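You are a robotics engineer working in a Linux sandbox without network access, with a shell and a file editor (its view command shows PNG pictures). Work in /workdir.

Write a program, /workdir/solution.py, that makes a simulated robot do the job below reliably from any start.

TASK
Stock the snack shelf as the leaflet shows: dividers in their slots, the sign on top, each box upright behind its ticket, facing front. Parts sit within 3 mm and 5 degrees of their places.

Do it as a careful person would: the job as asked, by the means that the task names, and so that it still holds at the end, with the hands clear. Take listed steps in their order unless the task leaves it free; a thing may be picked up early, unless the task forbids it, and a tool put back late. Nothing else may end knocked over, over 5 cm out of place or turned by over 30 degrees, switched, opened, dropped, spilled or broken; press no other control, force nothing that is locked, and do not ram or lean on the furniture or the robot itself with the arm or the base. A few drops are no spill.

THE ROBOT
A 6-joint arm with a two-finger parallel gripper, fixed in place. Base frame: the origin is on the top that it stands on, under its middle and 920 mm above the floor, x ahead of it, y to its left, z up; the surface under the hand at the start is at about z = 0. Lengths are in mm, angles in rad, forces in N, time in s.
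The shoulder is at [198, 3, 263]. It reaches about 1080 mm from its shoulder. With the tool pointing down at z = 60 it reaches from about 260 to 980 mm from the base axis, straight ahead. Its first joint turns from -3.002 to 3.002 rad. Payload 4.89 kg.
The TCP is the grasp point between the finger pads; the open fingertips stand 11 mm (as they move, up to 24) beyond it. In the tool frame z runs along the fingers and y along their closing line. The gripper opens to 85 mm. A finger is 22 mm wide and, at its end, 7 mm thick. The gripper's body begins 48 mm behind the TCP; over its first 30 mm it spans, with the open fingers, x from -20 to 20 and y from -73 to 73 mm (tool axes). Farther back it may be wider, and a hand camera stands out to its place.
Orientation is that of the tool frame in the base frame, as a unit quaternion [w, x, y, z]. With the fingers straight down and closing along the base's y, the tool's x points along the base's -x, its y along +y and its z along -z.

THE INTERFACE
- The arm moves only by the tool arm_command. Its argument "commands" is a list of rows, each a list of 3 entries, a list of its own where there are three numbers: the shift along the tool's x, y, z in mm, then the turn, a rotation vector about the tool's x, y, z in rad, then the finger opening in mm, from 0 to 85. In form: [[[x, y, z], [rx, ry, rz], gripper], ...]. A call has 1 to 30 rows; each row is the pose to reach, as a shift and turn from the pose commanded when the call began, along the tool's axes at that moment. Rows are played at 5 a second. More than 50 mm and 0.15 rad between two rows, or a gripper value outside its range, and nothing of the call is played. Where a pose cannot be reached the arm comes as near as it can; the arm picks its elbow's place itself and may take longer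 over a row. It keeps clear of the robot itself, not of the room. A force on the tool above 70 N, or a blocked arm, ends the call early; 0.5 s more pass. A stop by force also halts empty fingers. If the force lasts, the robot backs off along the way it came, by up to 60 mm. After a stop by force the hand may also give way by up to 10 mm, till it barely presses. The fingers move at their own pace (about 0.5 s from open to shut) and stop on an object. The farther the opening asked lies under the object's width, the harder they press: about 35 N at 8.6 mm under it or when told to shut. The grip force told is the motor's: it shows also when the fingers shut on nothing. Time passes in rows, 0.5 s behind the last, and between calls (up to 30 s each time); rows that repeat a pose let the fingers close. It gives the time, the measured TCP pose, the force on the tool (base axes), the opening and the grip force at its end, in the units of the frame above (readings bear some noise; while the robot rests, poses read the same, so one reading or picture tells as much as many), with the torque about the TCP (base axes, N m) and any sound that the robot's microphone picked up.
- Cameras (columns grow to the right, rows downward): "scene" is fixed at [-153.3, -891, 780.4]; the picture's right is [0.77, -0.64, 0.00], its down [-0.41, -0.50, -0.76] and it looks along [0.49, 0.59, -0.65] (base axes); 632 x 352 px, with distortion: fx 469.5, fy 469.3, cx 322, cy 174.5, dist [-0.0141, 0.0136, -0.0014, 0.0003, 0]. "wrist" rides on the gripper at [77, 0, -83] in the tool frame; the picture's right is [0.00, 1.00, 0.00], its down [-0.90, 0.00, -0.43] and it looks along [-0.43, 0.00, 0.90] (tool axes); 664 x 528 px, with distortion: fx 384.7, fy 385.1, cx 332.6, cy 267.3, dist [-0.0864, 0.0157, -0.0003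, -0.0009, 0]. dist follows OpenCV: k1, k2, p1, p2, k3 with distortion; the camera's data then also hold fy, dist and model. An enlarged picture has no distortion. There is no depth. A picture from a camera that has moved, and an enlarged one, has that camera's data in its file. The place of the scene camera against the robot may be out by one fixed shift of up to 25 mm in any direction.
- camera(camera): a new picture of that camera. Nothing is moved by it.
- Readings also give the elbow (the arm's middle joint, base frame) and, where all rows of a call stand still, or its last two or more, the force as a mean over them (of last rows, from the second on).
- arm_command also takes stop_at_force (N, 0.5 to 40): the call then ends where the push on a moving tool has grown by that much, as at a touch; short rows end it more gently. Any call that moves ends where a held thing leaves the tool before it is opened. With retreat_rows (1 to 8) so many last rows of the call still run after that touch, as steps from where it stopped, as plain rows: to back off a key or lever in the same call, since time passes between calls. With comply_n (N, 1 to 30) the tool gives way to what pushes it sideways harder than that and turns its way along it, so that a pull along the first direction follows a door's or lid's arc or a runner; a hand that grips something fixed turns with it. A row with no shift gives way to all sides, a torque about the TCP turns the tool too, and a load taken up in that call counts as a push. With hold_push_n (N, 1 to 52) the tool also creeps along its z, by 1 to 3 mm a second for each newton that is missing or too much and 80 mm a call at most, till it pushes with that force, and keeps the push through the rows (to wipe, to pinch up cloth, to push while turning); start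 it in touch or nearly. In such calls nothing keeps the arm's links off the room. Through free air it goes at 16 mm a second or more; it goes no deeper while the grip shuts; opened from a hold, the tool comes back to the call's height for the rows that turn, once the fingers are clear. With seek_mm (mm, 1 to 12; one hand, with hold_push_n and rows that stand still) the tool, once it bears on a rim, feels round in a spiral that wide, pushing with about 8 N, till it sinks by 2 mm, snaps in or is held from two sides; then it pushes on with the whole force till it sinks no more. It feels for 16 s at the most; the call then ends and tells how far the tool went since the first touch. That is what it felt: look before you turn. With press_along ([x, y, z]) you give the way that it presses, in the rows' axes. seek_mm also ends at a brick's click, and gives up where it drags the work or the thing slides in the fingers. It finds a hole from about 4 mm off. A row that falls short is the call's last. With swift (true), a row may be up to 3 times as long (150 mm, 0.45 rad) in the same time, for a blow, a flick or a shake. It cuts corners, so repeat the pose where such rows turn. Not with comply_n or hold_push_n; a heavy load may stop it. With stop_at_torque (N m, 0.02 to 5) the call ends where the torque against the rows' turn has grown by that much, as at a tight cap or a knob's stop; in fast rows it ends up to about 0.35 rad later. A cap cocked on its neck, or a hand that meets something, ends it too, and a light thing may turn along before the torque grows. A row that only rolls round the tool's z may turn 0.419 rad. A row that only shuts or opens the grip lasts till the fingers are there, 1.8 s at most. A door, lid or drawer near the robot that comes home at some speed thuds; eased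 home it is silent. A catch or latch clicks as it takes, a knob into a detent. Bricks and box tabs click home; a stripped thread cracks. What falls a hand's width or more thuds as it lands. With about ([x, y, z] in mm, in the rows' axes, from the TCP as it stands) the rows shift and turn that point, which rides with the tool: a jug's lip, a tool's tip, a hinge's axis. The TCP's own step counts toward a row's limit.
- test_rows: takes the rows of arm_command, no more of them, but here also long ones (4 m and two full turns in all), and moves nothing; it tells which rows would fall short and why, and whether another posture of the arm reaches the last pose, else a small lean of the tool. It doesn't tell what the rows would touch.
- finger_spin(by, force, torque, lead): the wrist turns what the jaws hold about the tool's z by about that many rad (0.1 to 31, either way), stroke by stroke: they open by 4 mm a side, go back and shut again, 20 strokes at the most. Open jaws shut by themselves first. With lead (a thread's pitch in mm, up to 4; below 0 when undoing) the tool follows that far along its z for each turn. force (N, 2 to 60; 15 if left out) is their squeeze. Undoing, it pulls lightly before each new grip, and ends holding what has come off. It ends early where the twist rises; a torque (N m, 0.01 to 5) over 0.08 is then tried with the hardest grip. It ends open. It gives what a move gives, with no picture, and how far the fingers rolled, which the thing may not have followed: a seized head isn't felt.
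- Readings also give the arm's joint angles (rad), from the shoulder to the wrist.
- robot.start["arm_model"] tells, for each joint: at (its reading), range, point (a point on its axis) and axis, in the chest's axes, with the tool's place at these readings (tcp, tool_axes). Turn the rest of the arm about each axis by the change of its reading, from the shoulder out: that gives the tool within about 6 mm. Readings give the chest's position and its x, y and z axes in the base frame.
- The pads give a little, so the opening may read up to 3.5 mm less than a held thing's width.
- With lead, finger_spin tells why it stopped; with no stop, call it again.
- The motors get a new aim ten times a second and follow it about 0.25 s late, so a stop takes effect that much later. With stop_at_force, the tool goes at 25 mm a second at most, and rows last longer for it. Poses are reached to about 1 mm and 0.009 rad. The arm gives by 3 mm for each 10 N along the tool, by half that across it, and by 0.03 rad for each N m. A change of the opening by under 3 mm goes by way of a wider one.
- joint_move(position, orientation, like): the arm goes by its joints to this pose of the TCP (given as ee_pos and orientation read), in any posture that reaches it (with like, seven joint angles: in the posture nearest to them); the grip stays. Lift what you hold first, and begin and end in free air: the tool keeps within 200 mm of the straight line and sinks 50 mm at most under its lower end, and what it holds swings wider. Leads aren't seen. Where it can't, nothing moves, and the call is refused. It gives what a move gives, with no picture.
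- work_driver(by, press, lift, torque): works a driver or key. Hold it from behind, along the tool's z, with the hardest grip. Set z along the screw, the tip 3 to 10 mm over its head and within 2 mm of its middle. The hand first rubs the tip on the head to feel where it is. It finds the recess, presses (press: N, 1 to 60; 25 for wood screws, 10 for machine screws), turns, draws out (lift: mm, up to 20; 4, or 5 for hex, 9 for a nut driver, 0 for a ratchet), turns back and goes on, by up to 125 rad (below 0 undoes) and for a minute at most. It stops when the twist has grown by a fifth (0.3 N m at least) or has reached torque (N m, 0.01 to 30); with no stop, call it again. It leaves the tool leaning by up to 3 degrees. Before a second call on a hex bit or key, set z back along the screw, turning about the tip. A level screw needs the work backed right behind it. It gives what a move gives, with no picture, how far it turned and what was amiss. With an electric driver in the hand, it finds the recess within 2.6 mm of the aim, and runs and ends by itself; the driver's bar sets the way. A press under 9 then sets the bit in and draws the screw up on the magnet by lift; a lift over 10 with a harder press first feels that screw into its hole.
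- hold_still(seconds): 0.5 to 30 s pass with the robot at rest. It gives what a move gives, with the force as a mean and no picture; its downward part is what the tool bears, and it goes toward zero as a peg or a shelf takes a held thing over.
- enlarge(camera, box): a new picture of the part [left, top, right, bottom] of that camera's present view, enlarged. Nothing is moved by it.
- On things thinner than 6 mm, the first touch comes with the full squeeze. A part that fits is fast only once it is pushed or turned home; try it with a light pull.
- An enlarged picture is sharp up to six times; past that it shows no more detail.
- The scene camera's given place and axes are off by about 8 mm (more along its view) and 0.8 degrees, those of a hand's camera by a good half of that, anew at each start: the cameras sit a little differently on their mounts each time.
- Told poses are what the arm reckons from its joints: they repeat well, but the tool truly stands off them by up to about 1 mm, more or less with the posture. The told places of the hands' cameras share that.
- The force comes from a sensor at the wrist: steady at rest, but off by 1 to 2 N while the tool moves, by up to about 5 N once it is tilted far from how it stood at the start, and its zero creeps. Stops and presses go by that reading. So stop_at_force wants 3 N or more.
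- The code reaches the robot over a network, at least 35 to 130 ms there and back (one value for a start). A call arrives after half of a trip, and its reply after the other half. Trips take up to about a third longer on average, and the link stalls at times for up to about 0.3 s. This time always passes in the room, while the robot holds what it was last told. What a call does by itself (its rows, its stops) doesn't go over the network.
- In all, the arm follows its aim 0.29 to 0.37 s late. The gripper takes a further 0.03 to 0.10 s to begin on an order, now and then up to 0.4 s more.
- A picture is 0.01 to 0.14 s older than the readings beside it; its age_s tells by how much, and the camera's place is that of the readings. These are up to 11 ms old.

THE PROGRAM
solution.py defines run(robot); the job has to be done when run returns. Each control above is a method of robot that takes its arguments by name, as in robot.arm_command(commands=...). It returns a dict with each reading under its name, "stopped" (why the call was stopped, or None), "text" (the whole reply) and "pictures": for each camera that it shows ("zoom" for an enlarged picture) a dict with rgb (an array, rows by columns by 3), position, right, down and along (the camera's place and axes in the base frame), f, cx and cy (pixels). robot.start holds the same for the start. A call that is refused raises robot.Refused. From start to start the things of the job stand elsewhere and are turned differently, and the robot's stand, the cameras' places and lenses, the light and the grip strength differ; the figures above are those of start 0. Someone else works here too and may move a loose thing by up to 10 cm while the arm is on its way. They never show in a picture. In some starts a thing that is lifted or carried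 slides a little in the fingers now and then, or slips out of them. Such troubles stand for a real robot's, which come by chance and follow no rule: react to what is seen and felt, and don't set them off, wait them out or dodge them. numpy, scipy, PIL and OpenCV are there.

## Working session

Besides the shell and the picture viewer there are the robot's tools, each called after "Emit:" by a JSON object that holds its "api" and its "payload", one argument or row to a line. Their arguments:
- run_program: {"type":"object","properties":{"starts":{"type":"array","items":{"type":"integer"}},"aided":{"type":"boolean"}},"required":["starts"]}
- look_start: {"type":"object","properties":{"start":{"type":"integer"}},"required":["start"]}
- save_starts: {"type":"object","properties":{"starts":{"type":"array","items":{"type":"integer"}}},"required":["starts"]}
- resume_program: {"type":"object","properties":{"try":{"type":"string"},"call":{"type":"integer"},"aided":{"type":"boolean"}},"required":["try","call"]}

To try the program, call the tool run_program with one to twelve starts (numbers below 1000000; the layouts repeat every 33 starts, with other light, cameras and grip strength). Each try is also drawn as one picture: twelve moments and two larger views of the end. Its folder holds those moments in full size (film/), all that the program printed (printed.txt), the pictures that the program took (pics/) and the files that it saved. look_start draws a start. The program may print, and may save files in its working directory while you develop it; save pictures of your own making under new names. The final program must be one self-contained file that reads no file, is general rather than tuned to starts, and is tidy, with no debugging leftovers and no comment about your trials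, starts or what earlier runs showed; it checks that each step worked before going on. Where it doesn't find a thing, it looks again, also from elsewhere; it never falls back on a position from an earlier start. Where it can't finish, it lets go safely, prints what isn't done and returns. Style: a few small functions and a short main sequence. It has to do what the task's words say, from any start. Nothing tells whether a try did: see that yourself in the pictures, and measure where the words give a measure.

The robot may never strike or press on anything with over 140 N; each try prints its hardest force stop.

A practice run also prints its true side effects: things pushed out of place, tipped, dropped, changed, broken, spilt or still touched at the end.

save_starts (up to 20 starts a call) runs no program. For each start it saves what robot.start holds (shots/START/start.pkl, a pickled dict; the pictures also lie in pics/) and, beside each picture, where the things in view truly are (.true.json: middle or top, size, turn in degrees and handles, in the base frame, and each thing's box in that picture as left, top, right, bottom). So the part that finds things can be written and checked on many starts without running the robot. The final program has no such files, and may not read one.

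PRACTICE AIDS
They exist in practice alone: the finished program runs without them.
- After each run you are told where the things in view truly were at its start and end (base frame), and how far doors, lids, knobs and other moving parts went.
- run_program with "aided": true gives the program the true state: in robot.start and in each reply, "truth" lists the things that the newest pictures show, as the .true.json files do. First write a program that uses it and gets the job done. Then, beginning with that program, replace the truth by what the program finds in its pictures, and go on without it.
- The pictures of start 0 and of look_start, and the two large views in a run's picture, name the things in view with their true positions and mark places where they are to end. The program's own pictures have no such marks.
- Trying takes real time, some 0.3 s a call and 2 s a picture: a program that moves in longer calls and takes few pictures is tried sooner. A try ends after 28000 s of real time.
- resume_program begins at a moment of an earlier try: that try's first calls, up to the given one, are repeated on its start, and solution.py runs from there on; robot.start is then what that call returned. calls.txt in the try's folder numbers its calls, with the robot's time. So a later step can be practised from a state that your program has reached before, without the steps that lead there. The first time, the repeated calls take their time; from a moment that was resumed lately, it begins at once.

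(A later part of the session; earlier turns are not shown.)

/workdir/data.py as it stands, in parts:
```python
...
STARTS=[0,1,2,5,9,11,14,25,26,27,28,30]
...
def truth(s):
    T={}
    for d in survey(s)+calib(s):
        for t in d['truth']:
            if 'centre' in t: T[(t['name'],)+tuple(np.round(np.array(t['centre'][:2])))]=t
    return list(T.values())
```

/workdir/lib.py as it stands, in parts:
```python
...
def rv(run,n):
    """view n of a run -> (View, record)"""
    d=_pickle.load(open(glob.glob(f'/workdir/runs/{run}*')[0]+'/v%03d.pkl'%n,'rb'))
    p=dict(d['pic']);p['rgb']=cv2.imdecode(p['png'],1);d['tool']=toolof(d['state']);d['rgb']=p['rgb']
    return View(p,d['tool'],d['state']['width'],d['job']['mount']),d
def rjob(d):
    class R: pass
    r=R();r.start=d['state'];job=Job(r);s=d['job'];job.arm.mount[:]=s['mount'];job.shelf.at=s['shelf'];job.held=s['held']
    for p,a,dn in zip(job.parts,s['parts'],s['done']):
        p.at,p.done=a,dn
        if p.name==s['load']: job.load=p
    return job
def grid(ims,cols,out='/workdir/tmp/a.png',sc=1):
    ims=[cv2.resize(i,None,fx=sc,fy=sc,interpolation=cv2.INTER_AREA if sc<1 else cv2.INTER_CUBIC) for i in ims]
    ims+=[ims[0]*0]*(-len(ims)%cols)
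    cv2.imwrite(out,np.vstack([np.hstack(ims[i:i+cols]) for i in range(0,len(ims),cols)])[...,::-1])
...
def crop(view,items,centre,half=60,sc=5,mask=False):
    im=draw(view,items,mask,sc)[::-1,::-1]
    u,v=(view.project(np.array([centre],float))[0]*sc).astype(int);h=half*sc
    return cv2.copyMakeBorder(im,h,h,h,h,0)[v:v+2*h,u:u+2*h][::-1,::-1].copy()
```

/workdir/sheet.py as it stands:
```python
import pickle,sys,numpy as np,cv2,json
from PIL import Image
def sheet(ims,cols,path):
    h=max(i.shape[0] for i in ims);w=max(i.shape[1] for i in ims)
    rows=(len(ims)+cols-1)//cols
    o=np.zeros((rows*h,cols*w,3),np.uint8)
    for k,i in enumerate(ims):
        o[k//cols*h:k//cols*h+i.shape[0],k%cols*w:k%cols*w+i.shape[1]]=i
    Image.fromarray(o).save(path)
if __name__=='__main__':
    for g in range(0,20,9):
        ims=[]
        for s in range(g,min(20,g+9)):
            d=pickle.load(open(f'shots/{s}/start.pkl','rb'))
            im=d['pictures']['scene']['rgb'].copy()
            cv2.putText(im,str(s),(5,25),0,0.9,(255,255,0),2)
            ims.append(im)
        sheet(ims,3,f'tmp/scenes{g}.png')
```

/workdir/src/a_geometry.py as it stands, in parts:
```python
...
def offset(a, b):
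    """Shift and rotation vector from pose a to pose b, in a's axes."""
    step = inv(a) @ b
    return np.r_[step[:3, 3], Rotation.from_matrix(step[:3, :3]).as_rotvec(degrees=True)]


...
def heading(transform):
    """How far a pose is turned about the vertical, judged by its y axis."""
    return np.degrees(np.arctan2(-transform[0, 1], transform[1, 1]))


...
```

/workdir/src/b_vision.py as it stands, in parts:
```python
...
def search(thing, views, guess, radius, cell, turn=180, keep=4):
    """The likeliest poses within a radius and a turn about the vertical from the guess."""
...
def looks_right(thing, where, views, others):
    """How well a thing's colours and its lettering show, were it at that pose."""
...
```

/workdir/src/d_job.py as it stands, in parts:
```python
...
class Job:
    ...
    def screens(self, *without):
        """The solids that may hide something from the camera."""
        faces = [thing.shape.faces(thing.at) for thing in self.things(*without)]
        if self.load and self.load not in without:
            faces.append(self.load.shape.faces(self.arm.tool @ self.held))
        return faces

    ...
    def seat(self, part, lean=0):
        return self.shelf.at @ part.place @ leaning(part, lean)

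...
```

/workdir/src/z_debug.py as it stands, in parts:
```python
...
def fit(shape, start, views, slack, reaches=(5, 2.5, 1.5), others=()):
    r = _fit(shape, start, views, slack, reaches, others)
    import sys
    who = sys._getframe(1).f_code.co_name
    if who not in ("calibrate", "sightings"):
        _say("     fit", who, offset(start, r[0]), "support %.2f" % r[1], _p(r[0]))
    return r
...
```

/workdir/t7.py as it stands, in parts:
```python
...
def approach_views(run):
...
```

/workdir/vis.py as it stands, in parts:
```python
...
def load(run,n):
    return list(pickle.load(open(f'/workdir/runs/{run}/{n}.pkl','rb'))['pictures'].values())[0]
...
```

```bash
cd /workdir; cat src/d_job.py; cat src/z_debug.py
```

```text
# ---------------------------------------------------------------- the job

@dataclass
class Plan:
    flipped: bool
    pick: np.ndarray        # the tool's pose for the grasp, in the part's frame
    held: np.ndarray        # the part's pose in the tool frame, once gripped
    lean: float             # how far the part leans to the front as it is set down


def overhead(x, y, z=340):
    """The tool pose with the camera looking straight down, the fingers leading to the left."""
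    return pose(x, y, z, yaw=np.degrees(np.arctan2(y, x)) + 90, pitch=25) @ DOWN


def grasps(part):
    """Ways to hold a part from above as (cost, tool pose in the part's frame)."""
    width, thickness, _ = part.size
    wide = width > 150      # held off centre, so that the camera sees its end and a leg
    shifts, best_tilt = ((-30,), -20) if wide else ((0,), 0) if part.socket else ((0, -12, 12), 0)
    depths = (32,) if wide else (27, 22, 17, 13) if part.socket else (32, 26, 20, 14)
    for side, shift, tilt, depth in product((0, 180), shifts, range(-40, 41, 10), depths):
        yield (abs(tilt - best_tilt) / 10 + abs(shift - shifts[0]) / 6 + (depths[0] - depth) / 4,
               pose(yaw=side) @ pose(shift, 0, -depth, pitch=tilt) @ DOWN
               @ pose(z=-fingertip(thickness)))


def above(grasp):
    """The pose over a grasp from which the part is in view."""
    return raised(grasp, 75, to=CRUISE + 28)


def leaning(part, lean):
    """A part tipped to its front about its foot."""
    height = part.size[2]
    rise = part.size[1] / 2 * np.sin(np.radians(abs(lean)))
    return pose(z=rise - height, roll=lean) @ pose(z=height)


class Job:
    def __init__(self, robot):
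        self.arm, self.shelf, self.parts = Arm(robot), make_shelf(), make_parts()
        self.load, self.held = None, None

    def things(self, *without):
        """What is known to stand on the table."""
        return [thing for thing in [self.shelf] + self.parts
                if thing.at is not None and thing is not self.load and thing not in without]

    def screens(self, *without):
        """The solids that may hide something from the camera."""
        faces = [thing.shape.faces(thing.at) for thing in self.things(*without)]
        if self.load and self.load not in without:
            faces.append(self.load.shape.faces(self.arm.tool @ self.held))
        return faces

    # ------------------------------------------------------------ getting about

    def routes(self, start, goal, flipped, opening, load=None, held=None):
        """Clear ways from start to goal, the lowest first: up, across and down."""
        moving = [(hand_shape(opening), np.eye(4))] + ([(load.shape, held)] if load else [])
        hang = max(tool[2, 3] - apply(tool @ on, shape.points)[:, 2].min()
                   for tool in (start, goal) for shape, on in moving)
        detours = [None, (pose(yaw=(bearing(start) + bearing(goal)) / 2) @ pose(480))[:2, 3]]
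        if self.shelf.at is not None:
            detours += list(apply(self.shelf.at, np.array([(-270, -65, 0), (270, -65, 0)]))[:, :2])
        things = self.things(load)
        for z, detour in product(np.arange(CRUISE + hang, CEILING, 20), detours):
            across = [raised(start, to=z), raised(goal, to=z)]
            if detour is not None:
                across.insert(1, pose(*detour - goal[:2, 3]) @ across[1])
            path = through([start, *across, goal], flipped) or [goal]
            if all(reachable(tool, flipped) for tool in path) and all(
                    gap(shape, tool @ on, things) > 10
                    for tool in through(across, flipped, 15) for shape, on in moving):
                yield path

    def travel(self, *goals):
        """Go to the first of the goals that can be reached."""
        arm, opening = self.arm, round(max(self.arm.width, self.arm.opening))
        for goal in goals:
            routes = self.routes(arm.tool, goal, arm.flipped, opening, self.load, self.held)
            for path in filter(arm.allows, islice(routes, 8)):
                return arm.play(path)
        raise Trouble("no way there")

    def set_wrist(self, flipped):
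        """Flip the wrist high above the table, where both postures reach."""
        if flipped != self.arm.flipped:
            self.travel(*(pose(yaw=around) @ pose(450, 0, 340, pitch=-20) @ pose(yaw=yaw) @ DOWN
                          for around in (35, 0, 60) for yaw in (-90, 90)))
            self.arm.flip_wrist()

    # ------------------------------------------------------------ finding things

    def look_from(self, tools):
        self.set_wrist(False)
        self.arm.opening, views = 85, []
        for tool in tools:
            self.travel(tool)
            views.append(self.arm.look())
        return views

    def look_at(self, part, grasp):
        """Look from above a grasp; from a little aside if the part would show only its edge."""
        aside = (part.size[2] + 90) / 3 if part.socket else 0
        tools = [above(grasp) @ pose(y=y) for y in (aside, -aside)]
        self.arm.opening = 60
        self.travel(*sorted(tools, key=lambda tool: abs(norm(tool[:2, 3]) - 420)))
        return self.arm.look()

    def look_round(self, radius=470):
        bearings = np.radians(np.linspace(-70, 90, 9))
        return self.look_from([overhead(radius * np.cos(b), radius * np.sin(b)) for b in bearings])

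    def find_shelf(self, views):
        """Find the shelf, then settle its pose and the camera's from four closer views."""
        shelf = self.shelf
        shelf.at = search(shelf, views, pose(350), 500, 5)[0]
        facing = shelf.at @ pose(yaw=90 if shelf.at[:2, 1] @ shelf.at[:2, 3] > 0 else -90)
        close = self.look_from([facing @ pose(x, y, z, yaw, pitch) @ DOWN for x, y, z, yaw, pitch in
                                [(30, -40, 250, 90, 0), (70, -100, 250, 0, 20),
                                 (70, 100, 250, 0, 20), (30, 40, 250, -90, 0)]])
        calibrate(shelf, close)
        if fit(shelf.shape, shelf.at, close, np.zeros(6), [1.5], self.screens(shelf))[1] < 0.5:
            shelf.at = None
            raise Trouble("the shelf was not found")

    def spot(self, parts, views, centre, radius):
        """Look for standing parts in the views. The small ones, which hide least, come last."""
        for part in parts:
            part.at = None
        for size, alike in groupby(sorted(parts, key=lambda p: p.size[::-1], reverse=True),
                                   key=lambda p: p.size):
            alike = list(alike)
            guess = pose(*centre, TRAY_FLOOR + size[2])
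            for where in sightings(alike[0], views, guess, radius, self.screens(), 4 * len(alike)):
                if alike and gap(alike[0].shape, where, self.things()) > -1:
                    alike.pop(0).at = where

    def seek(self, part, near):
        """Find a part again: round where it was, then on the whole table."""
        if near is not None:
            x, y = near[:2, 3]
            views = self.look_from([overhead(x, y) @ pose(-shift) for shift in (-40, 40)])
            self.spot([part], views, (x, y), 180)
        for radius in (470, 560):
            if part.at is None:
                self.spot([part], self.look_round(radius), (300, 0), 750)
        if part.at is None:
            raise Trouble("not found")

    def track_shelf(self, view):
        """Bring the poses of the shelf and of what it bears up to date."""
        shelf, others = self.shelf, self.screens(self.shelf)
        where, support = fit(shelf.shape, shelf.at, [view], (2, 2, 0.3, 0, 0, 0.2), (3, 1.5), others)
        if support < 0.5:
            where, support = max((fit(shelf.shape, start, [view], (3, 3, 0.3, 0, 0, 1), others=others)
                                  for start in search(shelf, [view], shelf.at, 120, 2, turn=30)),
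                                 key=lambda one: one[1])
        if support < 0.45:
            raise Trouble("the shelf is not where it was")
        shelf.at = pose(*where[:3, 3], heading(where))
        for part in self.parts:
            if part.done:
                part.at = self.seat(part)

    # ------------------------------------------------------------ planning

    def seat(self, part, lean=0):
        return self.shelf.at @ part.place @ leaning(part, lean)

    def hover(self, part, seat, held):
        """The lowest tool pose above a seat that keeps the part clear of all."""
        lift = next(lift for lift in range(25, 250, 5)
                    if gap(part.shape, raised(seat, lift), self.things(part)) > 22)
        return raised(seat, lift) @ inv(held)

    def plans(self, part):
        """Ways to pick and place a part that the joints and its neighbours allow, the best first."""
        thickness, things, ranked, waiting = part.size[1], self.things(part), [], []
        twins = [np.eye(4)] + [HALF_TURN] * (part.lettering is None)
        leans = (0,) if part.socket else (0, 3, 5, 7, 9)
        room = lru_cache(lambda opening, tool: gap(
            hand_shape(opening), np.frombuffer(tool).reshape(4, 4), things))
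        for (cost, grasp), twin, lean, flipped in product(grasps(part), twins, leans, (False, True)):
            pick, put = part.at @ twin @ grasp, self.seat(part, lean) @ grasp
            if all(reachable(tool, flipped, 0.03) for tool in (pick, above(pick), put)):
                cramped = max(0, 160 - min(elbow_room(tool, flipped) for tool in (pick, put)))
                cost += lean ** 2 / 16 + cramped / 5 + 3 * (flipped != self.arm.flipped)
                ranked.append((cost, pick, put, Plan(flipped, twin @ grasp, inv(grasp), lean)))
        for number, (cost, pick, put, plan) in enumerate(sorted(ranked, key=lambda one: one[0])):
            while waiting and waiting[0][0] <= cost:
                yield heappop(waiting)[2]
            gaps = room(thickness + 14, pick.tobytes()), room(thickness + 10, put.tobytes())
            if min(gaps) > 1.5:
                heappush(waiting, (cost + sum(max(0, 7 - one) for one in gaps), number, plan))
        yield from (plan for _, _, plan in sorted(waiting))

    def plan(self, part):
        """The best plan that the arm can carry out, with a little to spare toward its base."""
        arm = self.arm
        for plan in islice(self.plans(part), 60):
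            grasp, seat = part.at @ plan.pick, self.seat(part, plan.lean)
            hover = self.hover(part, seat, plan.held)
            carry = next(self.routes(grasp, hover, plan.flipped, part.size[1], part, plan.held), None)
            if carry:
                self.set_wrist(plan.flipped)
                fetch = next(self.routes(arm.tool, grasp, arm.flipped, 0), None)
                inward = pose(*-6 * hover[:2, 3] / norm(hover[:2, 3]))
                if fetch and arm.allows(fetch, carry, [inward @ hover], [inward @ seat @ inv(plan.held)]):
                    return plan
        raise Trouble("there is no way to take it")

    # ------------------------------------------------------------ handling

    def approach(self, part):
        """Go above the part, and look until it is where the plan has it."""
        for _ in range(4):
            if part.at is None:
                self.seek(part, None)
            plan, expected = self.plan(part), part.at
            views = [self.look_at(part, expected @ plan.pick)]
            if part.socket:
                self.travel(above(expected @ plan.pick))
                views.append(self.arm.look())
            seen = sightings(part, views, expected, 12, self.screens(part), 2)
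            if not seen:
                part.at = None
                self.seek(part, expected)
                continue
            twins = [seen[0]] + [seen[0] @ HALF_TURN] * (part.lettering is None)
            part.at = min(twins, key=lambda where: abs(offset(expected, where)[5]))
            if norm(offset(expected, part.at)) < 6:
                return plan
        raise Trouble("it does not stay put")

    def pick(self, part, plan):
        arm, thickness = self.arm, part.size[1]
        grasp = part.at @ plan.pick
        arm.opening = thickness + 14
        arm.play(through([arm.tool, raised(grasp, to=arm.tool[2, 3]), raised(grasp, 40)], arm.flipped, 15))
        arm.move(grasp, 5, stop_at_force=6)
        arm.grip(part.squeeze)
        if not arm.holding or arm.width > thickness + 3:
            raise Trouble("the grasp missed")
        x, _, z = offset(arm.tool @ plan.held, part.at)[:3]
        self.load, self.held = part, plan.held @ pose(x, 0, z)
        arm.move(raised(arm.tool, 25), 8)

    def check_hold(self, view, bumped):
        """Measure how the load sits in the fingers: it may have slid, or turned at a bump."""
        part = self.load
        slack = (0.3, 0.1) if part.socket else (1.3, 2.5) if bumped else (0.7, 0.2)
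        self.held, match = fit_hold(part, self.held, self.arm.tool, view, slack)

    def lower(self, seat):
        """Lower the load until it bears; tells how far above the seat it then is."""
        arm, part, goal = self.arm, self.load, seat @ inv(self.held)
        arm.move(raised(goal, to=arm.tool[2, 3]), 10)
        slow = raised(goal, min(part.socket + 8, arm.tool[2, 3] - goal[2, 3]))
        path = through([arm.tool, slow], arm.flipped, 5)
        path += line(slow, raised(goal, -10 if part.socket else 0), arm.flipped, 2.5)
        arm.follow(path, stop_at_force=6 if part.socket else 4)
        for _ in range(2):
            if part.socket and arm.holding and arm.tool[2, 3] - goal[2, 3] > 9:
                arm.feel_in()
        if not arm.holding:
            raise Trouble("it left the fingers")
        if not part.socket:
            self.check_hold(arm.look(), bumped=True)
        return offset(seat, arm.tool @ self.held)

    def put(self, part, seat):
        """Bring the load over a seat and lower it in; after a bump, try a little aside."""
        aside = 0
        for attempt in range(5):
            self.travel(self.hover(part, seat(), self.held))
            view = self.arm.look()
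            self.check_hold(view, attempt > 0)
            self.track_shelf(view)
            miss = self.lower(seat() @ pose(aside))
            if abs(miss[2]) < 5 and abs(miss[4]) < 4:
                return self.release()
            if not part.socket:
                aside += np.clip(miss[4], -1.2, 1.2)
        raise Trouble("it does not go in")

    def release(self):
        arm, part = self.arm, self.load
        part.at, self.load = arm.tool @ self.held, None
        arm.grip(part.size[1] + 10)
        arm.move(raised(arm.tool, 45), 12)

    def recover(self):
        """Put back what is still held, and get the hand clear."""
        arm, part = self.arm, self.load
        if part and arm.holding:
            was = part.at
            self.travel(self.hover(part, was, self.held))
            self.check_hold(arm.look(), True)
            self.lower(was)
            self.release()
            part.at = was
        else:
            self.load = None
            arm.grip(min(max(arm.width + 10, 18), 85) if arm.opening < arm.width - 1 else arm.opening)
            arm.move(raised(arm.tool, to=CRUISE + 28), 15)

    def verify(self, part, views):
        """Whether the part stands in its place."""
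        place = self.seat(part)
        seen = sightings(part, views, place, 4, self.screens(part), 1)
        part.done = any(norm(offset(place, where)) < 6 for where in seen)
        part.at = place if part.done else None
        return part.done

    def stock(self, part):
        plan = self.approach(part)
        self.pick(part, plan)
        self.put(part, lambda: self.seat(part, plan.lean))
        if not self.verify(part, [self.look_at(part, part.at @ inv(plan.held))]):
            raise Trouble("it is not in its place")

    def survey(self):
        views = self.look_round()
        self.find_shelf(views)
        self.spot(self.parts, views, (300, 0), 750)


def run(robot):
    job = Job(robot)
    job.survey()
    for part in job.parts:
        for attempt in range(2):
            try:
                job.stock(part)
                break
            except Trouble as trouble:
                print(f"{part.name}: {trouble}")
                if "place" in str(trouble):
                    break
                job.recover()
    print("Not done:", [part.name for part in job.parts if not part.done])


# ---- practice-only logging
import pickle as _pk, time as _time, traceback as _tb
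np.set_printoptions(precision=1, suppress=True, linewidth=200)
_S = dict(n=0, job=None, truth=[], t0=_time.time())
_log = open("log.txt", "w")
def _say(*a):
    print(*a, file=_log, flush=True)
def _p(T):
    return "None" if T is None else "(%.1f %.1f %.1f | %.1f)" % (*T[:3, 3], heading(T))
class _Robot:
    def __init__(s, r):
        s.r, s.start, s.calls, s.last = r, r.start, 0, r.start
        s.Refused = r.Refused
    def __getattr__(s, name):
        def call(**kw):
            o = getattr(s.r, name)(**kw); s.calls += 1
            job = _S["job"]
            if name == "camera" or name == "enlarge":
                _S["n"] += 1
                pic = list(o["pictures"].values())[0]
                st = dict(shelf=job.shelf.at, parts=[p.at for p in job.parts], mount=job.arm.mount.copy(), held=job.held, load=job.load and job.load.name, done=[p.done for p in job.parts])
                q = {k: v for k, v in pic.items() if k != "rgb"}
                q["png"] = cv2.imencode(".png", pic["rgb"])[1]
                _pk.dump(dict(pic=q, state={k: v for k, v in s.last.items() if k not in ("pictures", "truth")}, truth=o.get("truth"), job=st), open("v%03d.pkl" % _S["n"], "wb"))
                _say("   #%d view %d" % (s.calls, _S["n"]))
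                _S["truth"] = o.get("truth") or []
                if job.load:
                    c = apply(job.arm.tool @ job.held, np.array([0, 0, -job.load.size[2] / 2]))
                    ts = [t for t in _S["truth"] if "centre" in t and norm(t["centre"] - c) < 35 and "stepped" not in t["name"]]
                    if ts:
                        t = min(ts, key=lambda t: norm(t["centre"] - c)); _say("      held truth - belief", t["centre"] - c, t.get("yaw"), t.get("tilt"))
                for t in _S["truth"]:
                    if "yaw" in t and "divider" not in t["name"]:
                        old = _S.get(t["name"]); _S[t["name"]] = t
                        if old and norm(np.subtract(old["centre"], t["centre"])) > 2.5:
                            _say("      TRUTH", t["name"], old["centre"], old["yaw"], "->", t["centre"], t["yaw"], t.get("tilt"))
            elif name == "test_rows":
                if "every row" not in o["text"]: _say("   #%d test:" % s.calls, o["text"][:260])
            else:
                s.last = o
                if "seek_mm" in kw: _say("   SEEK", *[l for l in o["text"].split("\n") if "first touch" in l or "felt" in l])
                _say("   #%d %s n=%d t=%.0f" % (s.calls, name[:5], len(kw.get("commands", [])), o["clock"]), o["ee_pos"], "F", o["contact_force"], "w", o["width"], o["grasp_force"], o["stopped"] or "", o.get("sound") or "", *[l for l in o["text"].split("\n") if "sound" in l or "heard" in l])
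            return o
        return call
def _wrap(cls, name, show):
    f = getattr(cls, name)
    def g(self, *a, **k):
        r = f(self, *a, **k)
        try: show(self, r, *a)
        except Exception as e: _say("logfail", name, e)
        return r
    setattr(cls, name, g)
_init = Job.__init__
def _i(self, robot):
    _init(self, robot); _S["job"] = self
ONLY = []
Job.__init__ = _i
_stock = Job.stock
def _st(self, part):
    if ONLY and not any(k in part.name for k in ONLY): return
    _say("==", part.name, _p(part.at), "real %.0f cpu %.0f" % (_time.time() - _S["t0"], _time.process_time()))
    try: _stock(self, part)
    except Trouble as e:
        _say("!! TROUBLE", part.name, e); raise
Job.stock = _st
_wrap(Job, "plan", lambda s, r, p, *a: _say("  plan flip", r.flipped, "lean", r.lean, "pick", offset(DOWN, r.pick), "at", _p(p.at)))
_wrap(Job, "spot", lambda s, r, ps, *a: _say("  spot", *[p.name + _p(p.at) for p in ps]))
_wrap(Job, "find_shelf", lambda s, r, *a: _say("  shelf", _p(s.shelf.at), "mount", offset(np.eye(4), s.arm.mount)))
def _fol(s, r, path):
    if not r: _say("        err", s.tool[:3, 3] - path[-1][:3, 3], np.round(offset(path[-1], s.tool)[3:] * 10), "dz")
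_wrap(Arm, "follow", _fol)
_wrap(Job, "lower", lambda s, r, seat: _say("   lower miss", r))
_fh = fit_hold
def fit_hold(part, held, tool, view, slack):
    r = _fh(part, held, tool, view, slack)
    _say("     fit check_hold", offset(held, r[0])[[0, 2, 4]], "match %.2f" % r[1])
    return r
_sg = sightings
def sightings(part, views, guess, radius, others, keep=4):
    r = _sg(part, views, guess, radius, others, keep)
    import sys
    if radius < 50:
        sup = [(round(_fit(part.outline, w, views, np.zeros(6), [1.5], others)[1], 2), *np.round(looks_right(part, w, views, others), 2)) for w in r[:1]]
        _say("     fit", "verify" if radius < 5 else "sightings", *[offset(guess, w)[[0, 1, 5]] for w in r[:3]], *np.array(sup, float).round(2).tolist())
    return r
_fit = fit
def fit(shape, start, views, slack, reaches=(5, 2.5, 1.5), others=()):
    r = _fit(shape, start, views, slack, reaches, others)
    import sys
    who = sys._getframe(1).f_code.co_name
    if who not in ("calibrate", "sightings"):
        _say("     fit", who, offset(start, r[0]), "support %.2f" % r[1], _p(r[0]))
    return r
_run = run
def run(robot):
    try: _run(_Robot(robot))
    except Exception:
        _say(_tb.format_exc()); print(_tb.format_exc()[-700:])
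    _say("END real %.0f cpu %.0f" % (_time.time() - _S["t0"], _time.process_time()))
```

```bash
cd /workdir; cat rep.py; echo ------; cat lib.py; echo ------; cat t13.py; echo ------; cat sim.py; echo -----; cat t7.py; cat lg.sh; cat sub.py; ls runs | tail -30
```

```text
"""compact report of runs: rep.py 017"""
from lib import *
import sys,re,os,pickle
def report(run):
    L=open(f'runs/{run}/log.txt').read().split('\n');name='';out=[];cur=None
    for l in L:
        if l.startswith('== '):
            name=re.match(r'== (.*?) (\(|None)',l).group(1);cur=[name.replace('divider ','d').replace('back ','b').replace('front ','f')[:6]];out.append(cur)
        if cur is None: continue
        m=re.search(r'view (\d+)',l)
        if m and len(cur)==1: cur.append('v'+m.group(1))
        nums=lambda:np.array(re.findall(r'-?\d+\.?\d*',l[l.index('['):l.index(']')]),float)
        if 'fit check_hold' in l:
            e=nums();mt=float(l.split()[-1])
            if abs(e[1])>2.5 or abs(e[2])>1.2 or abs(e[0])>1.5 or mt<.35: cur.append('hold(%.0f,%.0f,%.0f m%.2f)'%(*e,mt))
        elif 'lower miss' in l:
            e=nums()
            if abs(e[2])>3 or abs(e[4])>1.5 or norm(e[:2])>1.8: cur.append('miss(%.0f,%.0f,%.0f p%.0f)'%tuple(e[[0,1,2,4]]))
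        elif 'SEEK' in l: cur.append('SEEK'+''.join(re.findall(r'\[[^\]]*\]',l)[:1]))
        elif 'TROUBLE' in l: cur.append('!!'+l[len(name)+12:][:50])
        elif ' spot ' in l: cur.append('spot')
        elif ' test:' in l: cur.append('T')
        elif 'joint' in l and '#' in l: cur.append('flip')
        elif 'left the tool' in l: cur.append('LEFT')
        elif 'fit sightings' in l:
            if '[' not in l or norm(nums())>3.5: cur.append('sight'+(str(nums().round()) if '[' in l else '-'))
        elif 'fit verify' in l:
            if '[' not in l or norm(nums()[:2])>2.4: cur.append('ver'+(str(nums()) if '[' in l else '-'))
        elif 'track_shelf' in l:
            sp=float(re.search(r'support ([\d.]+)',l).group(1))
            if sp<.55 or norm(nums()[:2])>1.6: cur.append('shelf%s%.2f'%(nums()[:2],sp))
        elif 'thud' in l or 'crack' in l: cur.append('SOUND')
    print(run,'|',' | '.join(' '.join(c) for c in out if len(c)>2),'|',[l for l in L if l.startswith('END')],'TRACEBACK' if any('Traceback' in l for l in L) else '')
    fs=sorted(glob.glob(f'runs/{run}/v*.pkl'));last={};
    for f in fs:
        d=pickle.load(open(f,'rb'));S=d['job']['shelf']
        if S is None or not d['truth']: continue
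        for p in PARTS:
            c=apply(S@p.place,np.array([0,0,-p.size[2]/2]));key='divider' if 'divider' in p.name else p.name[:3]
            if key!='divider': ts=[t for t in d['truth'] if key in t['name'] and 'yaw' in t]
            else: ts=[t for t in d['truth'] if key in t['name'] and 'centre' in t and norm(t['centre']-c)<25]
            if ts: last[p.name]=((ts[0]['centre']-c)@S[:3,:3],(ts[0]['yaw']-heading(S)+(90 if key=='divider' else 180))%(180 if key=='divider' else 360)-(90 if key=='divider' else 180),ts[0].get('tilt'))
    if last:
        print('   unseen',[p.name for p in PARTS if p.name not in last],'off:',[(k,e.round(1).tolist(),round(y),t) for k,(e,y,t) in last.items() if norm(e)>2.3 or abs(y)>2.5 or (t or 0)>2])
        E=np.array([e for k,(e,y,t) in last.items() if 'div' not in k and norm(e)<6]);print('   boxes mean',E.mean(0),'sd',E.std(0))
PARTS=make_parts()
for a in sys.argv[1:]:
    for r in sorted(glob.glob(f'runs/{a}*')): report(os.path.basename(r))
------
import glob,time
exec(''.join(open(f).read() for f in sorted(glob.glob('/workdir/src/[a-d]_*.py'))))
from sheet import sheet
from data import *
def toolof(o): return frame(Rotation.from_quat(o['orientation'],scalar_first=True),o['ee_pos'])
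def mkview(d,mount):
    o=d['state'];return View(list(d['pictures'].values())[0],toolof(o),o['width'],mount)
def draw(view,items,mask=True,sc=1):
    im=view.rgb.copy()
    if mask: im[view.free<.5]=im[view.free<.5]*0.6+(0,0,90)
    im=cv2.resize(im.clip(0,255).astype(np.uint8),None,fx=sc,fy=sc,interpolation=cv2.INTER_CUBIC)
    for sh,T in items:
        P=apply(T,sh.points);P=P[view.shows(P,sh.faces(T))]
        for u in (view.project(P)+.5)*sc-.5: cv2.circle(im,(int(u[0]*16),int(u[1]*16)),12,(255,0,255),-1,cv2.LINE_AA,4)
    return im[::-1,::-1].copy()
def tpose(t):
    c=t['centre']
    if 'stepped' in t['name']: return pose(c[0],c[1],0,t['yaw'])
    return pose(c[0],c[1],t['foot_top_z'][1],t['yaw']+(90 if 'divider' in t['name'] else 0))
np.set_printoptions(precision=2,suppress=True,linewidth=170)
import pickle as _pickle
def rv(run,n):
    """view n of a run -> (View, record)"""
    d=_pickle.load(open(glob.glob(f'/workdir/runs/{run}*')[0]+'/v%03d.pkl'%n,'rb'))
    p=dict(d['pic']);p['rgb']=cv2.imdecode(p['png'],1);d['tool']=toolof(d['state']);d['rgb']=p['rgb']
    return View(p,d['tool'],d['state']['width'],d['job']['mount']),d
def rjob(d):
    class R: pass
    r=R();r.start=d['state'];job=Job(r);s=d['job'];job.arm.mount[:]=s['mount'];job.shelf.at=s['shelf'];job.held=s['held']
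    for p,a,dn in zip(job.parts,s['parts'],s['done']):
        p.at,p.done=a,dn
        if p.name==s['load']: job.load=p
    return job
def grid(ims,cols,out='/workdir/tmp/a.png',sc=1):
    ims=[cv2.resize(i,None,fx=sc,fy=sc,interpolation=cv2.INTER_AREA if sc<1 else cv2.INTER_CUBIC) for i in ims]
    ims+=[ims[0]*0]*(-len(ims)%cols)
    cv2.imwrite(out,np.vstack([np.hstack(ims[i:i+cols]) for i in range(0,len(ims),cols)])[...,::-1])
def show(run,ns,cols=3,sc=1,box=None):
    ims=[]
    for n in ns:
        im=rv(run,n)[1]['rgb'][::-1,::-1].copy()
        if box: im=im[box[1]:box[3],box[0]:box[2]].copy()
        cv2.putText(im,str(n),(4,18),0,.6,(255,255,0),2);ims.append(im)
    grid(ims,cols,sc=sc)
def crop(view,items,centre,half=60,sc=5,mask=False):
    im=draw(view,items,mask,sc)[::-1,::-1]
    u,v=(view.project(np.array([centre],float))[0]*sc).astype(int);h=half*sc
    return cv2.copyMakeBorder(im,h,h,h,h,0)[v:v+2*h,u:u+2*h][::-1,::-1].copy()
------
from lib import *
from t7 import approach_views
import copy
def cham(top,full=17,zb=38):
    s=Shape([block(-full,full,-2,2,-zb,0)],1.4);P=s.points.copy();W=s.ways
    m=(P[:,2]>-.1)&(abs(W[:,1])>.9);P[m,0]=np.sign(P[m,0])*top;s.points=P;return s
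data=[];hold=[]
for run in ('017_start3','017_start6','014_start4','014_start5','011_start4'):
    first={}
    for name,n,kind in approach_views(run):
        if 'divider' not in name: continue
        v,d=rv(run,n);j=rjob(d);p=[p for p in j.parts if p.name==name][0]
        if kind=='sightings':
            first.pop(name,None)
            tr=[tpose(t) for t in d['truth'] if 'divider' in t['name'] and t['tilt']<3 and norm(t['centre'][:2]-p.at[:2,3])<8]
            if tr and run[:3]=='017':
                T=tr[0] if apply(inv(tr[0]),v.camera[:3,3])[0]>0 else tr[0]@HALF_TURN
                data.append((run,[rv(run,n-1)[0],v],T,j.screens(p)))
        if kind=='check_hold' and name not in first:
            first[name]=1;T=d['tool']@j.held;c=apply(T,np.array([0,0,-26]));tr=[t for t in d['truth'] if 'divider' in t['name'] and norm(t['centre']-c)<25]
            if tr: hold.append((run,v,d['tool'],p,j.held,(np.array(tr[0]['centre'])-c)@T[:3,:3],np.sign(apply(inv(T),v.camera[:3,3])[0])))
for key,sh in (('17',cham(17)),('16.4',cham(16.4)),('15.8',cham(15.8)),('15.3',cham(15.3)),('16 16.7',cham(16,16.7)),('16 16.5',cham(15.8,16.5))):
  for use in ([0,1],[1],[0]):
    R=np.array([offset(T,fit(sh,T@pose(x,.5),[vs[i] for i in use],(3,3,.3,0,0,4),others=o)[0])[0] for run,vs,T,o in data for x in (-1,1)])
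    print(key,use,'%.2f %.2f %.1f'%(R.mean(),R.std(),abs(R).max()),end='   ')
  print()
for key,mk,sx in (('bottom .3',across([(17,-50)],(-.7,0,.7)),.3),('bottom 1',across([(17,-50)],(-.7,0,.7)),1),('+far 1',np.vstack([across([(17,-50)],(-.7,0,.7)),across([(16.3,0)],(-.5,.5))]),1),('+far only',None,1),('51',across([(17,-51)],(-.7,0,.7)),1)):
    R=[]
    for run,v,tool,p,held,e,sg in hold:
        p.marks=mk if mk is not None else np.vstack([across([(17,-50)],(-.7,0,.7)),[(-16.5*sg,y,0) for y in (-.5,.5)]])
        H,m=fit_hold(p,held,tool,v,(sx,.1));o=offset(held,H);R.append(((o[0]-e[0])*sg,o[2]-e[2]))
    R=np.array(R);print(key,R.mean(0),R.std(0),abs(R).max(0),R[:,0].round(1).tolist() if 'only' in key or key=='bottom 1' else '')
print([round(h[5][2]) for h in hold])
------
"""offline kinematic rehearsal of the planner on the saved worlds"""
from lib import *
import pickle,sys
def rehearse(s):
    S,P=pickle.load(open(f'tmp/world{s}.pkl','rb'))
    class R: pass
    r=R();r.start=survey(s)[0]['state'];job=Job(r);job.shelf.at=S;arm=job.arm
    for p,a in zip(job.parts,P): p.at=a
    arm.allows=lambda *path:True
    def follow(path,**k): arm.tool=path[-1];arm.width=max(arm.opening,job.load.size[1] if job.load else 0)
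    arm.follow=follow
    def flip(): arm.flipped=not arm.flipped
    arm.flip_wrist=flip;arm.look=lambda:None
    arm.tool=overhead(470,0);out=[]
    for p in job.parts:
        t0=time.time()
        if p.at is None: p.at=job.seat(p,0);out.append(p.name[:3]+':unseen');continue
        try:
            st='plan';plan=job.plan(p);st='wrist';job.set_wrist(plan.flipped);st='look';job.look_at(p,p.at@plan.pick)
            arm.tool=raised(p.at@plan.pick,25);job.load,job.held=p,plan.held;arm.opening=arm.width=p.size[1]
            st='carry';job.travel(job.hover(p,job.seat(p,plan.lean),plan.held));arm.tool=job.seat(p,plan.lean)@inv(plan.held)
            job.release();st='verify';job.look_at(p,p.at@inv(plan.held))
            tip=apply(inv(plan.held),np.array([0,0,fingertip(p.size[1])]));tl=offset(DOWN,inv(plan.held) if inv(plan.held)[1,1]>0 else HALF_TURN@inv(plan.held))[4]
            out.append('%s:%sd%.0f%s%s'%(p.name[:3],'F' if plan.flipped else '',-tip[2],'t%.0f'%tl if abs(tl)>1 else '','l%d'%plan.lean if plan.lean else '')+('(%.0fs)'%(time.time()-t0) if time.time()-t0>4 else ''))
        except Trouble as e:
            out.append('\033[0m**%s:%s r=%.0f**'%(p.name[:3],st,norm(p.at[:2,3])));job.load=None;arm.tool=raised(arm.tool,to=200)
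        p.at=job.seat(p,0)
    print(s,'(%.0f,%.0f)'%tuple(S[:2,3]),*out,flush=True)
for s in eval(sys.argv[1]): rehearse(s)
-----
from lib import *
import re
def approach_views(run):
    out=[];name='';lines=open(f'runs/{run}/log.txt').read().split('\n')
    for i,l in enumerate(lines):
        if l.startswith('== '): name=l[3:l.index(' (')] if ' (' in l else l[3:].split(' None')[0]
        m=re.match(r'\s+#\d+ view (\d+)',l)
        if m:
            nxt=[x for x in lines[i+1:i+8] if 'TRUTH' not in x and 'held truth' not in x]
            if nxt and 'fit ' in nxt[0]: out.append((name,int(m.group(1)),nxt[0].split()[1]))
    return out
if __name__=='__main__':
  ims=[]
  for run in ['014_start5','014_start4']:
    seen=set()
    for name,n,kind in approach_views(run):
        if kind!='sightings' or 'divider' in name or name=='sign' or name in seen: continue
        seen.add(name);v,d=rv(run,n);j=rjob(d);p=[p for p in j.parts if p.name==name][0]
        tr=[tpose(t) for t in d['truth'] if name[:3] in t['name'] and 'yaw' in t]
        w,_,h=p.size;sh=Shape([block(-w/2,w/2,-15,15,-h,0)])
        T,sup=fit(sh,tr[0] if tr else p.at,[v],(1,1,.3,0,0,1),(1.5,1))
        print(run,name,n,offset(tr[0],T) if tr else None,sup)
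        gx,gy=np.meshgrid(np.arange(-50,50,.125),np.arange(20,-20,-.125))
        px=v.project(apply(T,np.c_[gx.ravel(),gy.ravel(),0*gx.ravel()])).reshape(*gx.shape,2)
        im=sample(v.rgb,px).clip(0,255).astype(np.uint8)
        lum=im.min(2).astype(float);lab=(lum>0.5*(np.percentile(lum,97)+np.median(lum)))&(abs(gx)<w/2-1.2)&(abs(gy)<13)
        lab=cv2.morphologyEx(lab.astype(np.uint8),cv2.MORPH_OPEN,np.ones((13,13)));lab=cv2.morphologyEx(lab,cv2.MORPH_CLOSE,np.ones((31,31)))
        nl,L,st,_=cv2.connectedComponentsWithStats(lab)
        if nl>1:
            k=1+st[1:,4].argmax();m=L==k;print('    label x %.1f %.1f y %.1f %.1f'%(gx[m].min(),gx[m].max(),gy[m].min(),gy[m].max()),'w',w,'frac %.3f %.3f'%(gx[m].min()/w,gx[m].max()/w))
        for x in range(-50,50,10): im[:8,(x+50)*8]=(255,0,0)
        for x in (-w/2,w/2): im[:30,int((x+50)*8)]=(255,0,255)
        ims.append(im)
  grid(ims,4,sc=.6)
#!/bin/sh
# lg.sh RUN FROM TO : a compact piece of a log
sed -n "/^== $2/,/^== $3/p" runs/$1/log.txt | grep -v "^        err" | sed -e 's/stopped in row \([0-9]*\): the force on the tool changed.*/TOUCH \1/' -e 's/arm_c //' -e 's/  */ /g' | cut -c1-${4:-170}
def sub(p,*pairs):
    s=open(p).read()
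    for a,b in pairs:
        assert s.count(a)==1,(s.count(a),a)
        s=s.replace(a,b)
    open(p,'w').write(s)
002_start1
004_start4
005_start4
006_start4
007_start4
008_start4
009_start0
009_start1
009_start11
009_start14
009_start2
009_start25
009_start26
009_start27
009_start28
009_start30
009_start5
009_start9
010_start4
011_start4
012_start4
013_start2
013_start4
013_start5
014_start4
014_start5
015_start4
016_start4
017_start3
017_start6
```

View /workdir/start0/pics/000_scene.png

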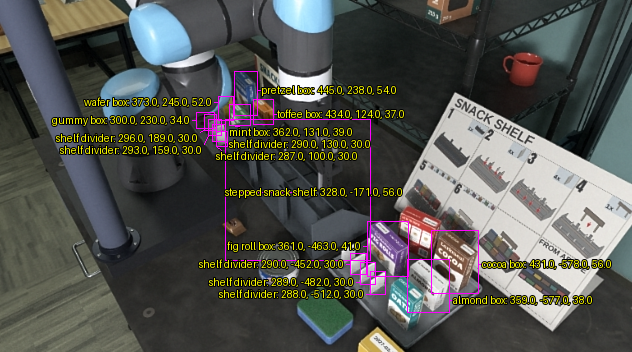

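```bash
cd /workdir; cat data.py | head -40; python3 - <<'E'
import json,glob
for s in range(33):
    T={}
    for f in glob.glob(f'shots/{s}/**/*.true.json',recursive=True):
        d=json.load(open(f)); d=d if isinstance(d,list) else d.get('things',d)
        for t in d:
            if 'yaw' in t: T[t['name']]=t
    sg=[t for n,t in T.items() if 'sign' in n]; sh=[t for n,t in T.items() if 'stepped' in n]
    print(s,[(t['centre'][:2],t['yaw']) for t in sh+sg])
E
```

```text
import pickle,glob,numpy as np
STARTS=[0,1,2,5,9,11,14,25,26,27,28,30]
def pk(run,n): return pickle.load(open(f'/workdir/runs/{run}/{n}.pkl','rb'))
def survey(s): return [pk(f'009_start{s}',f'r{a:03d}') for a in range(20,221,20)]
def calib(s): return [pk(f'009_start{s}',f'c{a}') for a in range(4)]
def truth(s):
    T={}
    for d in survey(s)+calib(s):
        for t in d['truth']:
            if 'centre' in t: T[(t['name'],)+tuple(np.round(np.array(t['centre'][:2])))]=t
    return list(T.values())
0 [([328.0, -171.0], 86.0)]
1 [([277.0, 185.0], -49.0)]
2 [([358.0, 43.0], -91.0), ([495.0, 423.0], -89.0)]
3 [([344.0, -57.0], -90.0)]
4 [([342.0, 27.0], -93.0)]
5 [([369.0, -13.0], -89.0)]
6 [([360.0, 30.0], -98.0)]
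7 [([380.0, 34.0], -91.0)]
8 [([372.0, 35.0], -96.0)]
9 [([391.0, 33.0], -89.0)]
10 [([379.0, 22.0], -92.0)]
11 [([340.0, 25.0], -83.0)]
12 [([340.0, 30.0], -90.0)]
13 [([369.0, -22.0], -94.0)]
14 [([345.0, 28.0], -85.0)]
15 [([350.0, -30.0], -92.0)]
16 [([344.0, 34.0], -82.0)]
17 [([364.0, 26.0], -84.0)]
18 [([345.0, 35.0], -86.0)]
19 [([383.0, 18.0], -93.0)]
20 [([350.0, -32.0], -88.0)]
21 [([324.0, -164.0], -96.0)]
22 [([289.0, 173.0], -44.0)]
23 [([377.0, -14.0], -89.0)]
24 [([371.0, 29.0], -95.0)]
25 [([322.0, -167.0], -89.0)]
26 [([288.0, 182.0], -51.0)]
27 [([351.0, -26.0], -83.0)]
28 [([341.0, 26.0], -89.0)]
29 [([361.0, 32.0], -96.0)]
30 [([387.0, 32.0], -89.0)]
31 [([378.0, 37.0], -90.0)]
32 [([363.0, -24.0], -92.0)]
```

```bash
cd /workdir; python3 - <<'E'
from lib import *
import pickle
for s in STARTS:
    T=truth(s)
    sh=[t for t in T if 'stepped' in t['name']][:1]; sg=[t for t in T if 'sign' in t['name']][:1]
    bx=[round(t['yaw']) for t in T if 'box' in t['name'] and 'yaw' in t]
    dv=[round(t['yaw']) for t in T if 'divider' in t['name'] and 'yaw' in t]
    S,P=pickle.load(open(f'tmp/world{s}.pkl','rb'))
    print(s,[(t['centre'][:2],t['yaw']) for t in sh+sg],'mine',P[8][:2,3].round(),round(heading(P[8])),'boxes',bx,'div',dv)
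print(sg)
E
```

```text
0 [([328.0, -171.0], 86.0)] mine [498. 175.] -96 boxes [-20, -95, -94, -94, -90, -97, -99, -89] div [-96, -96, -91, -91, -96, -96, -91]
1 [([277.0, 185.0], -49.0)] mine [135. 563.] -42 boxes [-40, -41, -123, -46, -42, 150, -71, -41] div [-42, -42, -43, -43, -42, -42, -43]
2 [([358.0, 43.0], -91.0), ([495.0, 423.0], -89.0)] mine [494. 423.] -89 boxes [78, -90, -38, -85, -85, -88, 0, -87, -96, -74, -4, -134, -87, -26, -90] div [-87, -87, -87, -87, -89, -89, -89, -89]
5 [([369.0, -13.0], -89.0)] mine [515. 349.] -93 boxes [-91, -92, -95, -122, -94, 88, -90, -90, -91] div [-93, -93, -92, -92, -93, -93, -92]
9 [([391.0, 33.0], -89.0)] mine [436. 411.] -87 boxes [158, -86, -85, 103, 126, -88, -90, -88] div [-87, -87, -90, -90, -87, -87, -90]
11 [([340.0, 25.0], -83.0)] mine [482. 376.] -98 boxes [-96, -97, 126, -90, -86, -99, -101, -85] div [-98, -98, -87, -87, -98, -98, -87]
14 [([345.0, 28.0], -85.0)] mine [475. 374.] -94 boxes [164, -93, -92, 86, -92, -95, -97, -91] div [-94, -94, -93, -93, -94, -94, -93]
25 [([322.0, -167.0], -89.0)] mine [503. 191.] -96 boxes [-148, -95, -94, -95, -91, -104, -99, -90] div [-96, -96, -92, -92, -96, -96, -92]
26 [([288.0, 182.0], -51.0)] mine [145. 547.] -49 boxes [-158, 133, -47, -46, -42, -50, -52, -41] div [-49, -49, -43, -43, -49, -49, -43]
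27 [([351.0, -26.0], -83.0)] mine [460. 368.] -79 boxes [-77, -78, 42, -95, -91, -80, -162, -90] div [-79, -79, -92, -92, -79, -79, -92]
28 [([341.0, 26.0], -89.0)] mine [441. 394.] -95 boxes [-93, -94, 173, -88, -84, -96, 175, -83] div [-95, -95, -85, -85, -95, -95, -85]
30 [([387.0, 32.0], -89.0)] mine [489. 405.] -89 boxes [-86, -87, -86, -91, 72, -89, -91, -86] div [-88, -88, -88, -88, -88, -88, -88]
[]
```

```bash
cd /workdir; cp -r src tmp/src_v2; cat > t14.py <<'E'
"""verify ratings: present vs absent"""
from lib import *
from t7 import approach_views
import sys
for run in sys.argv[1:]:
    for name,n,kind in approach_views(run):
        if kind!='verify': continue
        v,d=rv(run,n);j=rjob(d);i=[p.name for p in j.parts].index(name);o=[]
        for p in j.parts[i:i+2]:
            place=j.seat(p);others=j.screens(p)
            best=[]
            for st in search(p,[v],place,4,1.5,turn=10,keep=1)+[place]:
                w,s=fit(p.outline,st,[v],(3,3,.3,0,0,4),others=others);c,l=looks_right(p,w,[v],others)
                best.append((round(s,2),round(c,2),round(l,2),round(norm(offset(place,w)),1)))
            o.append([float(x) for x in max(best)])
        print(run,name,n,*o)
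E
python3 t14.py 017_start3 017_start6
```

```text
017_start3 back divider 1 17 [0.75, 0.5299999713897705, 0.0, 0.9] [0.25, -0.009999999776482582, 0.0, 2.5]
017_start3 back divider 2 21 [0.49, 0.07000000029802322, 0.0, 7.3] [0.4, 0.05000000074505806, 0.0, 6.7]
017_start3 back divider 3 26 [0.62, 0.6299999952316284, 0.0, 1.2] [0.27, -0.009999999776482582, 0.0, 7.3]
017_start3 back divider 4 30 [0.61, 0.6299999952316284, 0.0, 1.4] [0.0, 0.0, 0.0, 10.9]
017_start3 front divider 1 34 [0.72, 0.6100000143051147, 0.0, 0.9] [0.39, 0.009999999776482582, 0.0, 5.0]
017_start3 front divider 2 38 [0.6, 0.6499999761581421, 0.0, 0.9] [0.29, -0.009999999776482582, 0.0, 18.8]
017_start3 front divider 3 42 [0.58, 0.6700000166893005, 0.0, 2.1] [0.15, 0.009999999776482582, 0.0, 13.0]
017_start3 front divider 4 46 [0.66, 0.6399999856948853, 0.0, 1.5] [0.0, 0.0, 0.25, 10.9]
017_start3 sign 58 [0.67, 0.7699999809265137, 0.25, 3.5] [0.09, 0.0, 0.25, 11.0]
017_start3 pretzels 62 [0.67, 0.9200000166893005, 0.4399999976158142, 0.6] [0.59, 0.09000000357627869, 0.28999999165534973, 7.8]
017_start3 wafers 66 [0.67, 0.8600000143051147, 0.3100000023841858, 2.2] [0.36, 0.07999999821186066, 0.3799999952316284, 10.6]
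017_start3 cocoa 70 [0.77, 0.8399999737739563, 0.5400000214576721, 1.6] [0.32, 0.0, 0.38999998569488525, 7.0]
017_start3 oats 74 [0.76, 0.8999999761581421, 0.47999998927116394, 1.0] [0.51, 0.019999999552965164, 0.25, 3.2]
017_start3 cheese bites 78 [0.73, 0.9200000166893005, 0.5400000214576721, 0.2] [0.0, 0.0, 0.25, 10.9]
017_start3 gummies 82 [0.64, 0.8100000023841858, 0.33000001311302185, 3.3] [0.59, 0.019999999552965164, 0.28999999165534973, 4.8]
017_start3 mints 86 [0.77, 0.75, 0.5299999713897705, 0.5] [0.61, 0.03999999910593033, 0.3100000023841858, 6.3]
017_start3 toffee 90 [0.77, 0.8899999856948853, 0.5, 1.2] [0.55, 0.029999999329447746, 0.2800000011920929, 7.2]
017_start3 fig rolls 94 [0.75, 0.7699999809265137, 0.44999998807907104, 1.3] [0.4, 0.07999999821186066, 0.3499999940395355, 9.0]
017_start3 almonds 98 [0.75, 0.6600000262260437, 0.23000000417232513, 2.8]
017_start6 back divider 1 17 [0.82, 0.6600000262260437, 0.0, 1.3] [0.2, 0.0, 0.0, 3.6]
017_start6 back divider 2 21 [0.76, 0.6700000166893005, 0.0, 1.4] [0.26, 0.0, 0.0, 4.6]
017_start6 back divider 3 25 [0.74, 0.6299999952316284, 0.0, 0.7] [0.21, 0.009999999776482582, 0.0, 3.1]
017_start6 back divider 4 29 [0.66, 0.6399999856948853, 0.0, 1.4] [0.0, 0.0, 0.0, 10.9]
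017_start6 front divider 1 33 [0.72, 0.4699999988079071, 0.0, 1.2] [0.28, -0.0, 0.0, 3.8]
017_start6 front divider 2 37 [0.7, 0.6899999976158142, 0.0, 0.5] [0.43, 0.009999999776482582, 0.0, 6.1]
017_start6 front divider 3 41 [0.7, 0.6700000166893005, 0.0, 0.6] [0.41, 0.009999999776482582, 0.0, 5.3]
017_start6 front divider 4 45 [0.59, 0.6399999856948853, 0.0, 1.5] [0.0, 0.0, 0.25, 10.9]
017_start6 sign 49 [0.68, 0.550000011920929, 0.49000000953674316, 2.6] [0.0, 0.0, 0.25, 4.5]
017_start6 pretzels 53 [0.66, 0.9100000262260437, 0.46000000834465027, 0.8] [0.57, 0.12999999523162842, 0.25, 7.6]
017_start6 wafers 57 [0.64, 0.8700000047683716, 0.2800000011920929, 1.6] [0.42, 0.10000000149011612, 0.3499999940395355, 11.0]
017_start6 cocoa 61 [0.7, 0.9200000166893005, 0.5299999713897705, 1.8] [0.35, 0.0, 0.33000001311302185, 11.3]
017_start6 oats 65 [0.81, 0.8700000047683716, 0.5199999809265137, 0.9] [0.44, 0.0, 0.18000000715255737, 2.7]
017_start6 cheese bites 69 [0.67, 0.8999999761581421, 0.5199999809265137, 1.6] [0.0, 0.0, 0.25, 10.9]
017_start6 gummies 73 [0.61, 0.800000011920929, 0.3199999928474426, 3.1] [0.57, 0.029999999329447746, 0.28999999165534973, 5.4]
017_start6 mints 77 [0.74, 0.7300000190734863, 0.4000000059604645, 0.2] [0.61, 0.07000000029802322, 0.27000001072883606, 4.6]
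017_start6 toffee 81 [0.72, 0.8899999856948853, 0.46000000834465027, 1.6] [0.56, 0.009999999776482582, 0.28999999165534973, 6.5]
017_start6 fig rolls 85 [0.74, 0.8100000023841858, 0.5099999904632568, 2.0] [0.72, 0.09000000357627869, 0.17000000178813934, 3.8]
017_start6 almonds 89 [0.61, 0.9599999785423279, 0.3100000023841858, 0.8]
```

```bash
cd /workdir; python3 - <<'E'
from lib import *
ims=[]
for n in (17,21,26):
    v,d=rv('017_start3',n);j=rjob(d);p=j.parts[{17:0,21:1,26:2}[n]]
    pl=j.seat(p)
    ims.append(crop(v,[(p.outline,pl)],pl[:3,3]-(0,0,15),half=70,sc=3))
grid(ims,3)
E
./lg.sh 017_start3 "back divider 2" "back divider 3" 150
```

```text
== back divider 2 (276.6 -425.3 55.9 | 175.6) real 140 cpu 38
 plan flip False lean 0 pick [ 0. 0. -11.4 0. 0. 0. ] at (276.6 -425.3 55.9 | 175.6)
 #63 n=25 t=104 [318.6, -330.3, 149.0] F [0.6, 0.5, 0.7] w 60.5 0.2 
 #64 n=4 t=106 [280.5, -377.9, 146.0] F [0.4, 0.6, 0.1] w 60.5 0.0 
 #65 view 18
 #67 n=3 t=107 [277.3, -424.8, 146.3] F [0.1, -0.4, -0.3] w 60.5 0.1 
 #68 view 19
 fit sightings [ 0.8 -0.9 0. ] [ 0.8 -0.9 -180. ] [0.74, 0.68, 0.0]
 #69 n=5 t=109 [275.1, -425.0, 107.4] F [-0.6, -0.4, 0.5] w 17.9 0.0 
 #70 n=10 t=112 [276.6, -424.0, 67.1] F [-0.5, 0.3, 0.2] w 17.9 0.2 
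 #71 n=3 t=113 [276.6, -424.0, 67.2] F [0.4, 0.4, 0.1] w 4.0 28.6 
 #72 n=5 t=115 [276.6, -424.0, 92.2] F [0.0, 0.4, -0.7] w 4.0 28.4 
 #74 n=25 t=121 [380.2, -109.4, 201.5] F [-0.6, -0.4, 0.2] w 4.0 28.4 
 #75 n=8 t=124 [363.0, -27.4, 177.4] F [0.0, 0.1, 0.6] w 4.0 27.9 
 #76 view 20
 held truth - belief [-1.5 0.4 -0. ] 90.0 0
 fit check_hold [-0.1 -4.7 0. ] match 0.83
 fit track_shelf [ 0.1 0.1 0.2 0. -0. -0. ] support 0.72 (343.6 -56.9 -0.3 | -89.6)
 #77 n=2 t=125 [363.0, -27.4, 177.4] F [0.0, -0.2, -0.1] w 4.0 28.1 
 #78 n=19 t=129 [364.2, -27.4, 127.4] F [0.9, -0.2, 1.3] w 4.0 28.0 TOUCH 18
 lower miss [ 1.1 0. -4.4 0. 0.1 0.1]
 #79 n=3 t=130 [363.7, -26.7, 127.5] F [0.9, 0.5, 1.0] w 14.0 0.1 
 #80 n=5 t=132 [363.2, -27.0, 172.4] F [0.3, -0.2, -0.7] w 14.0 0.1 
 #82 n=3 t=134 [365.6, -74.9, 197.4] F [0.2, 0.6, 0.0] w 60.1 0.0 
 #83 view 21
 fit verify
!! TROUBLE back divider 2 it is not in its place
== back divider 3 (278.1 -395.5 55.8 | 174.4) real 192 cpu 39
```

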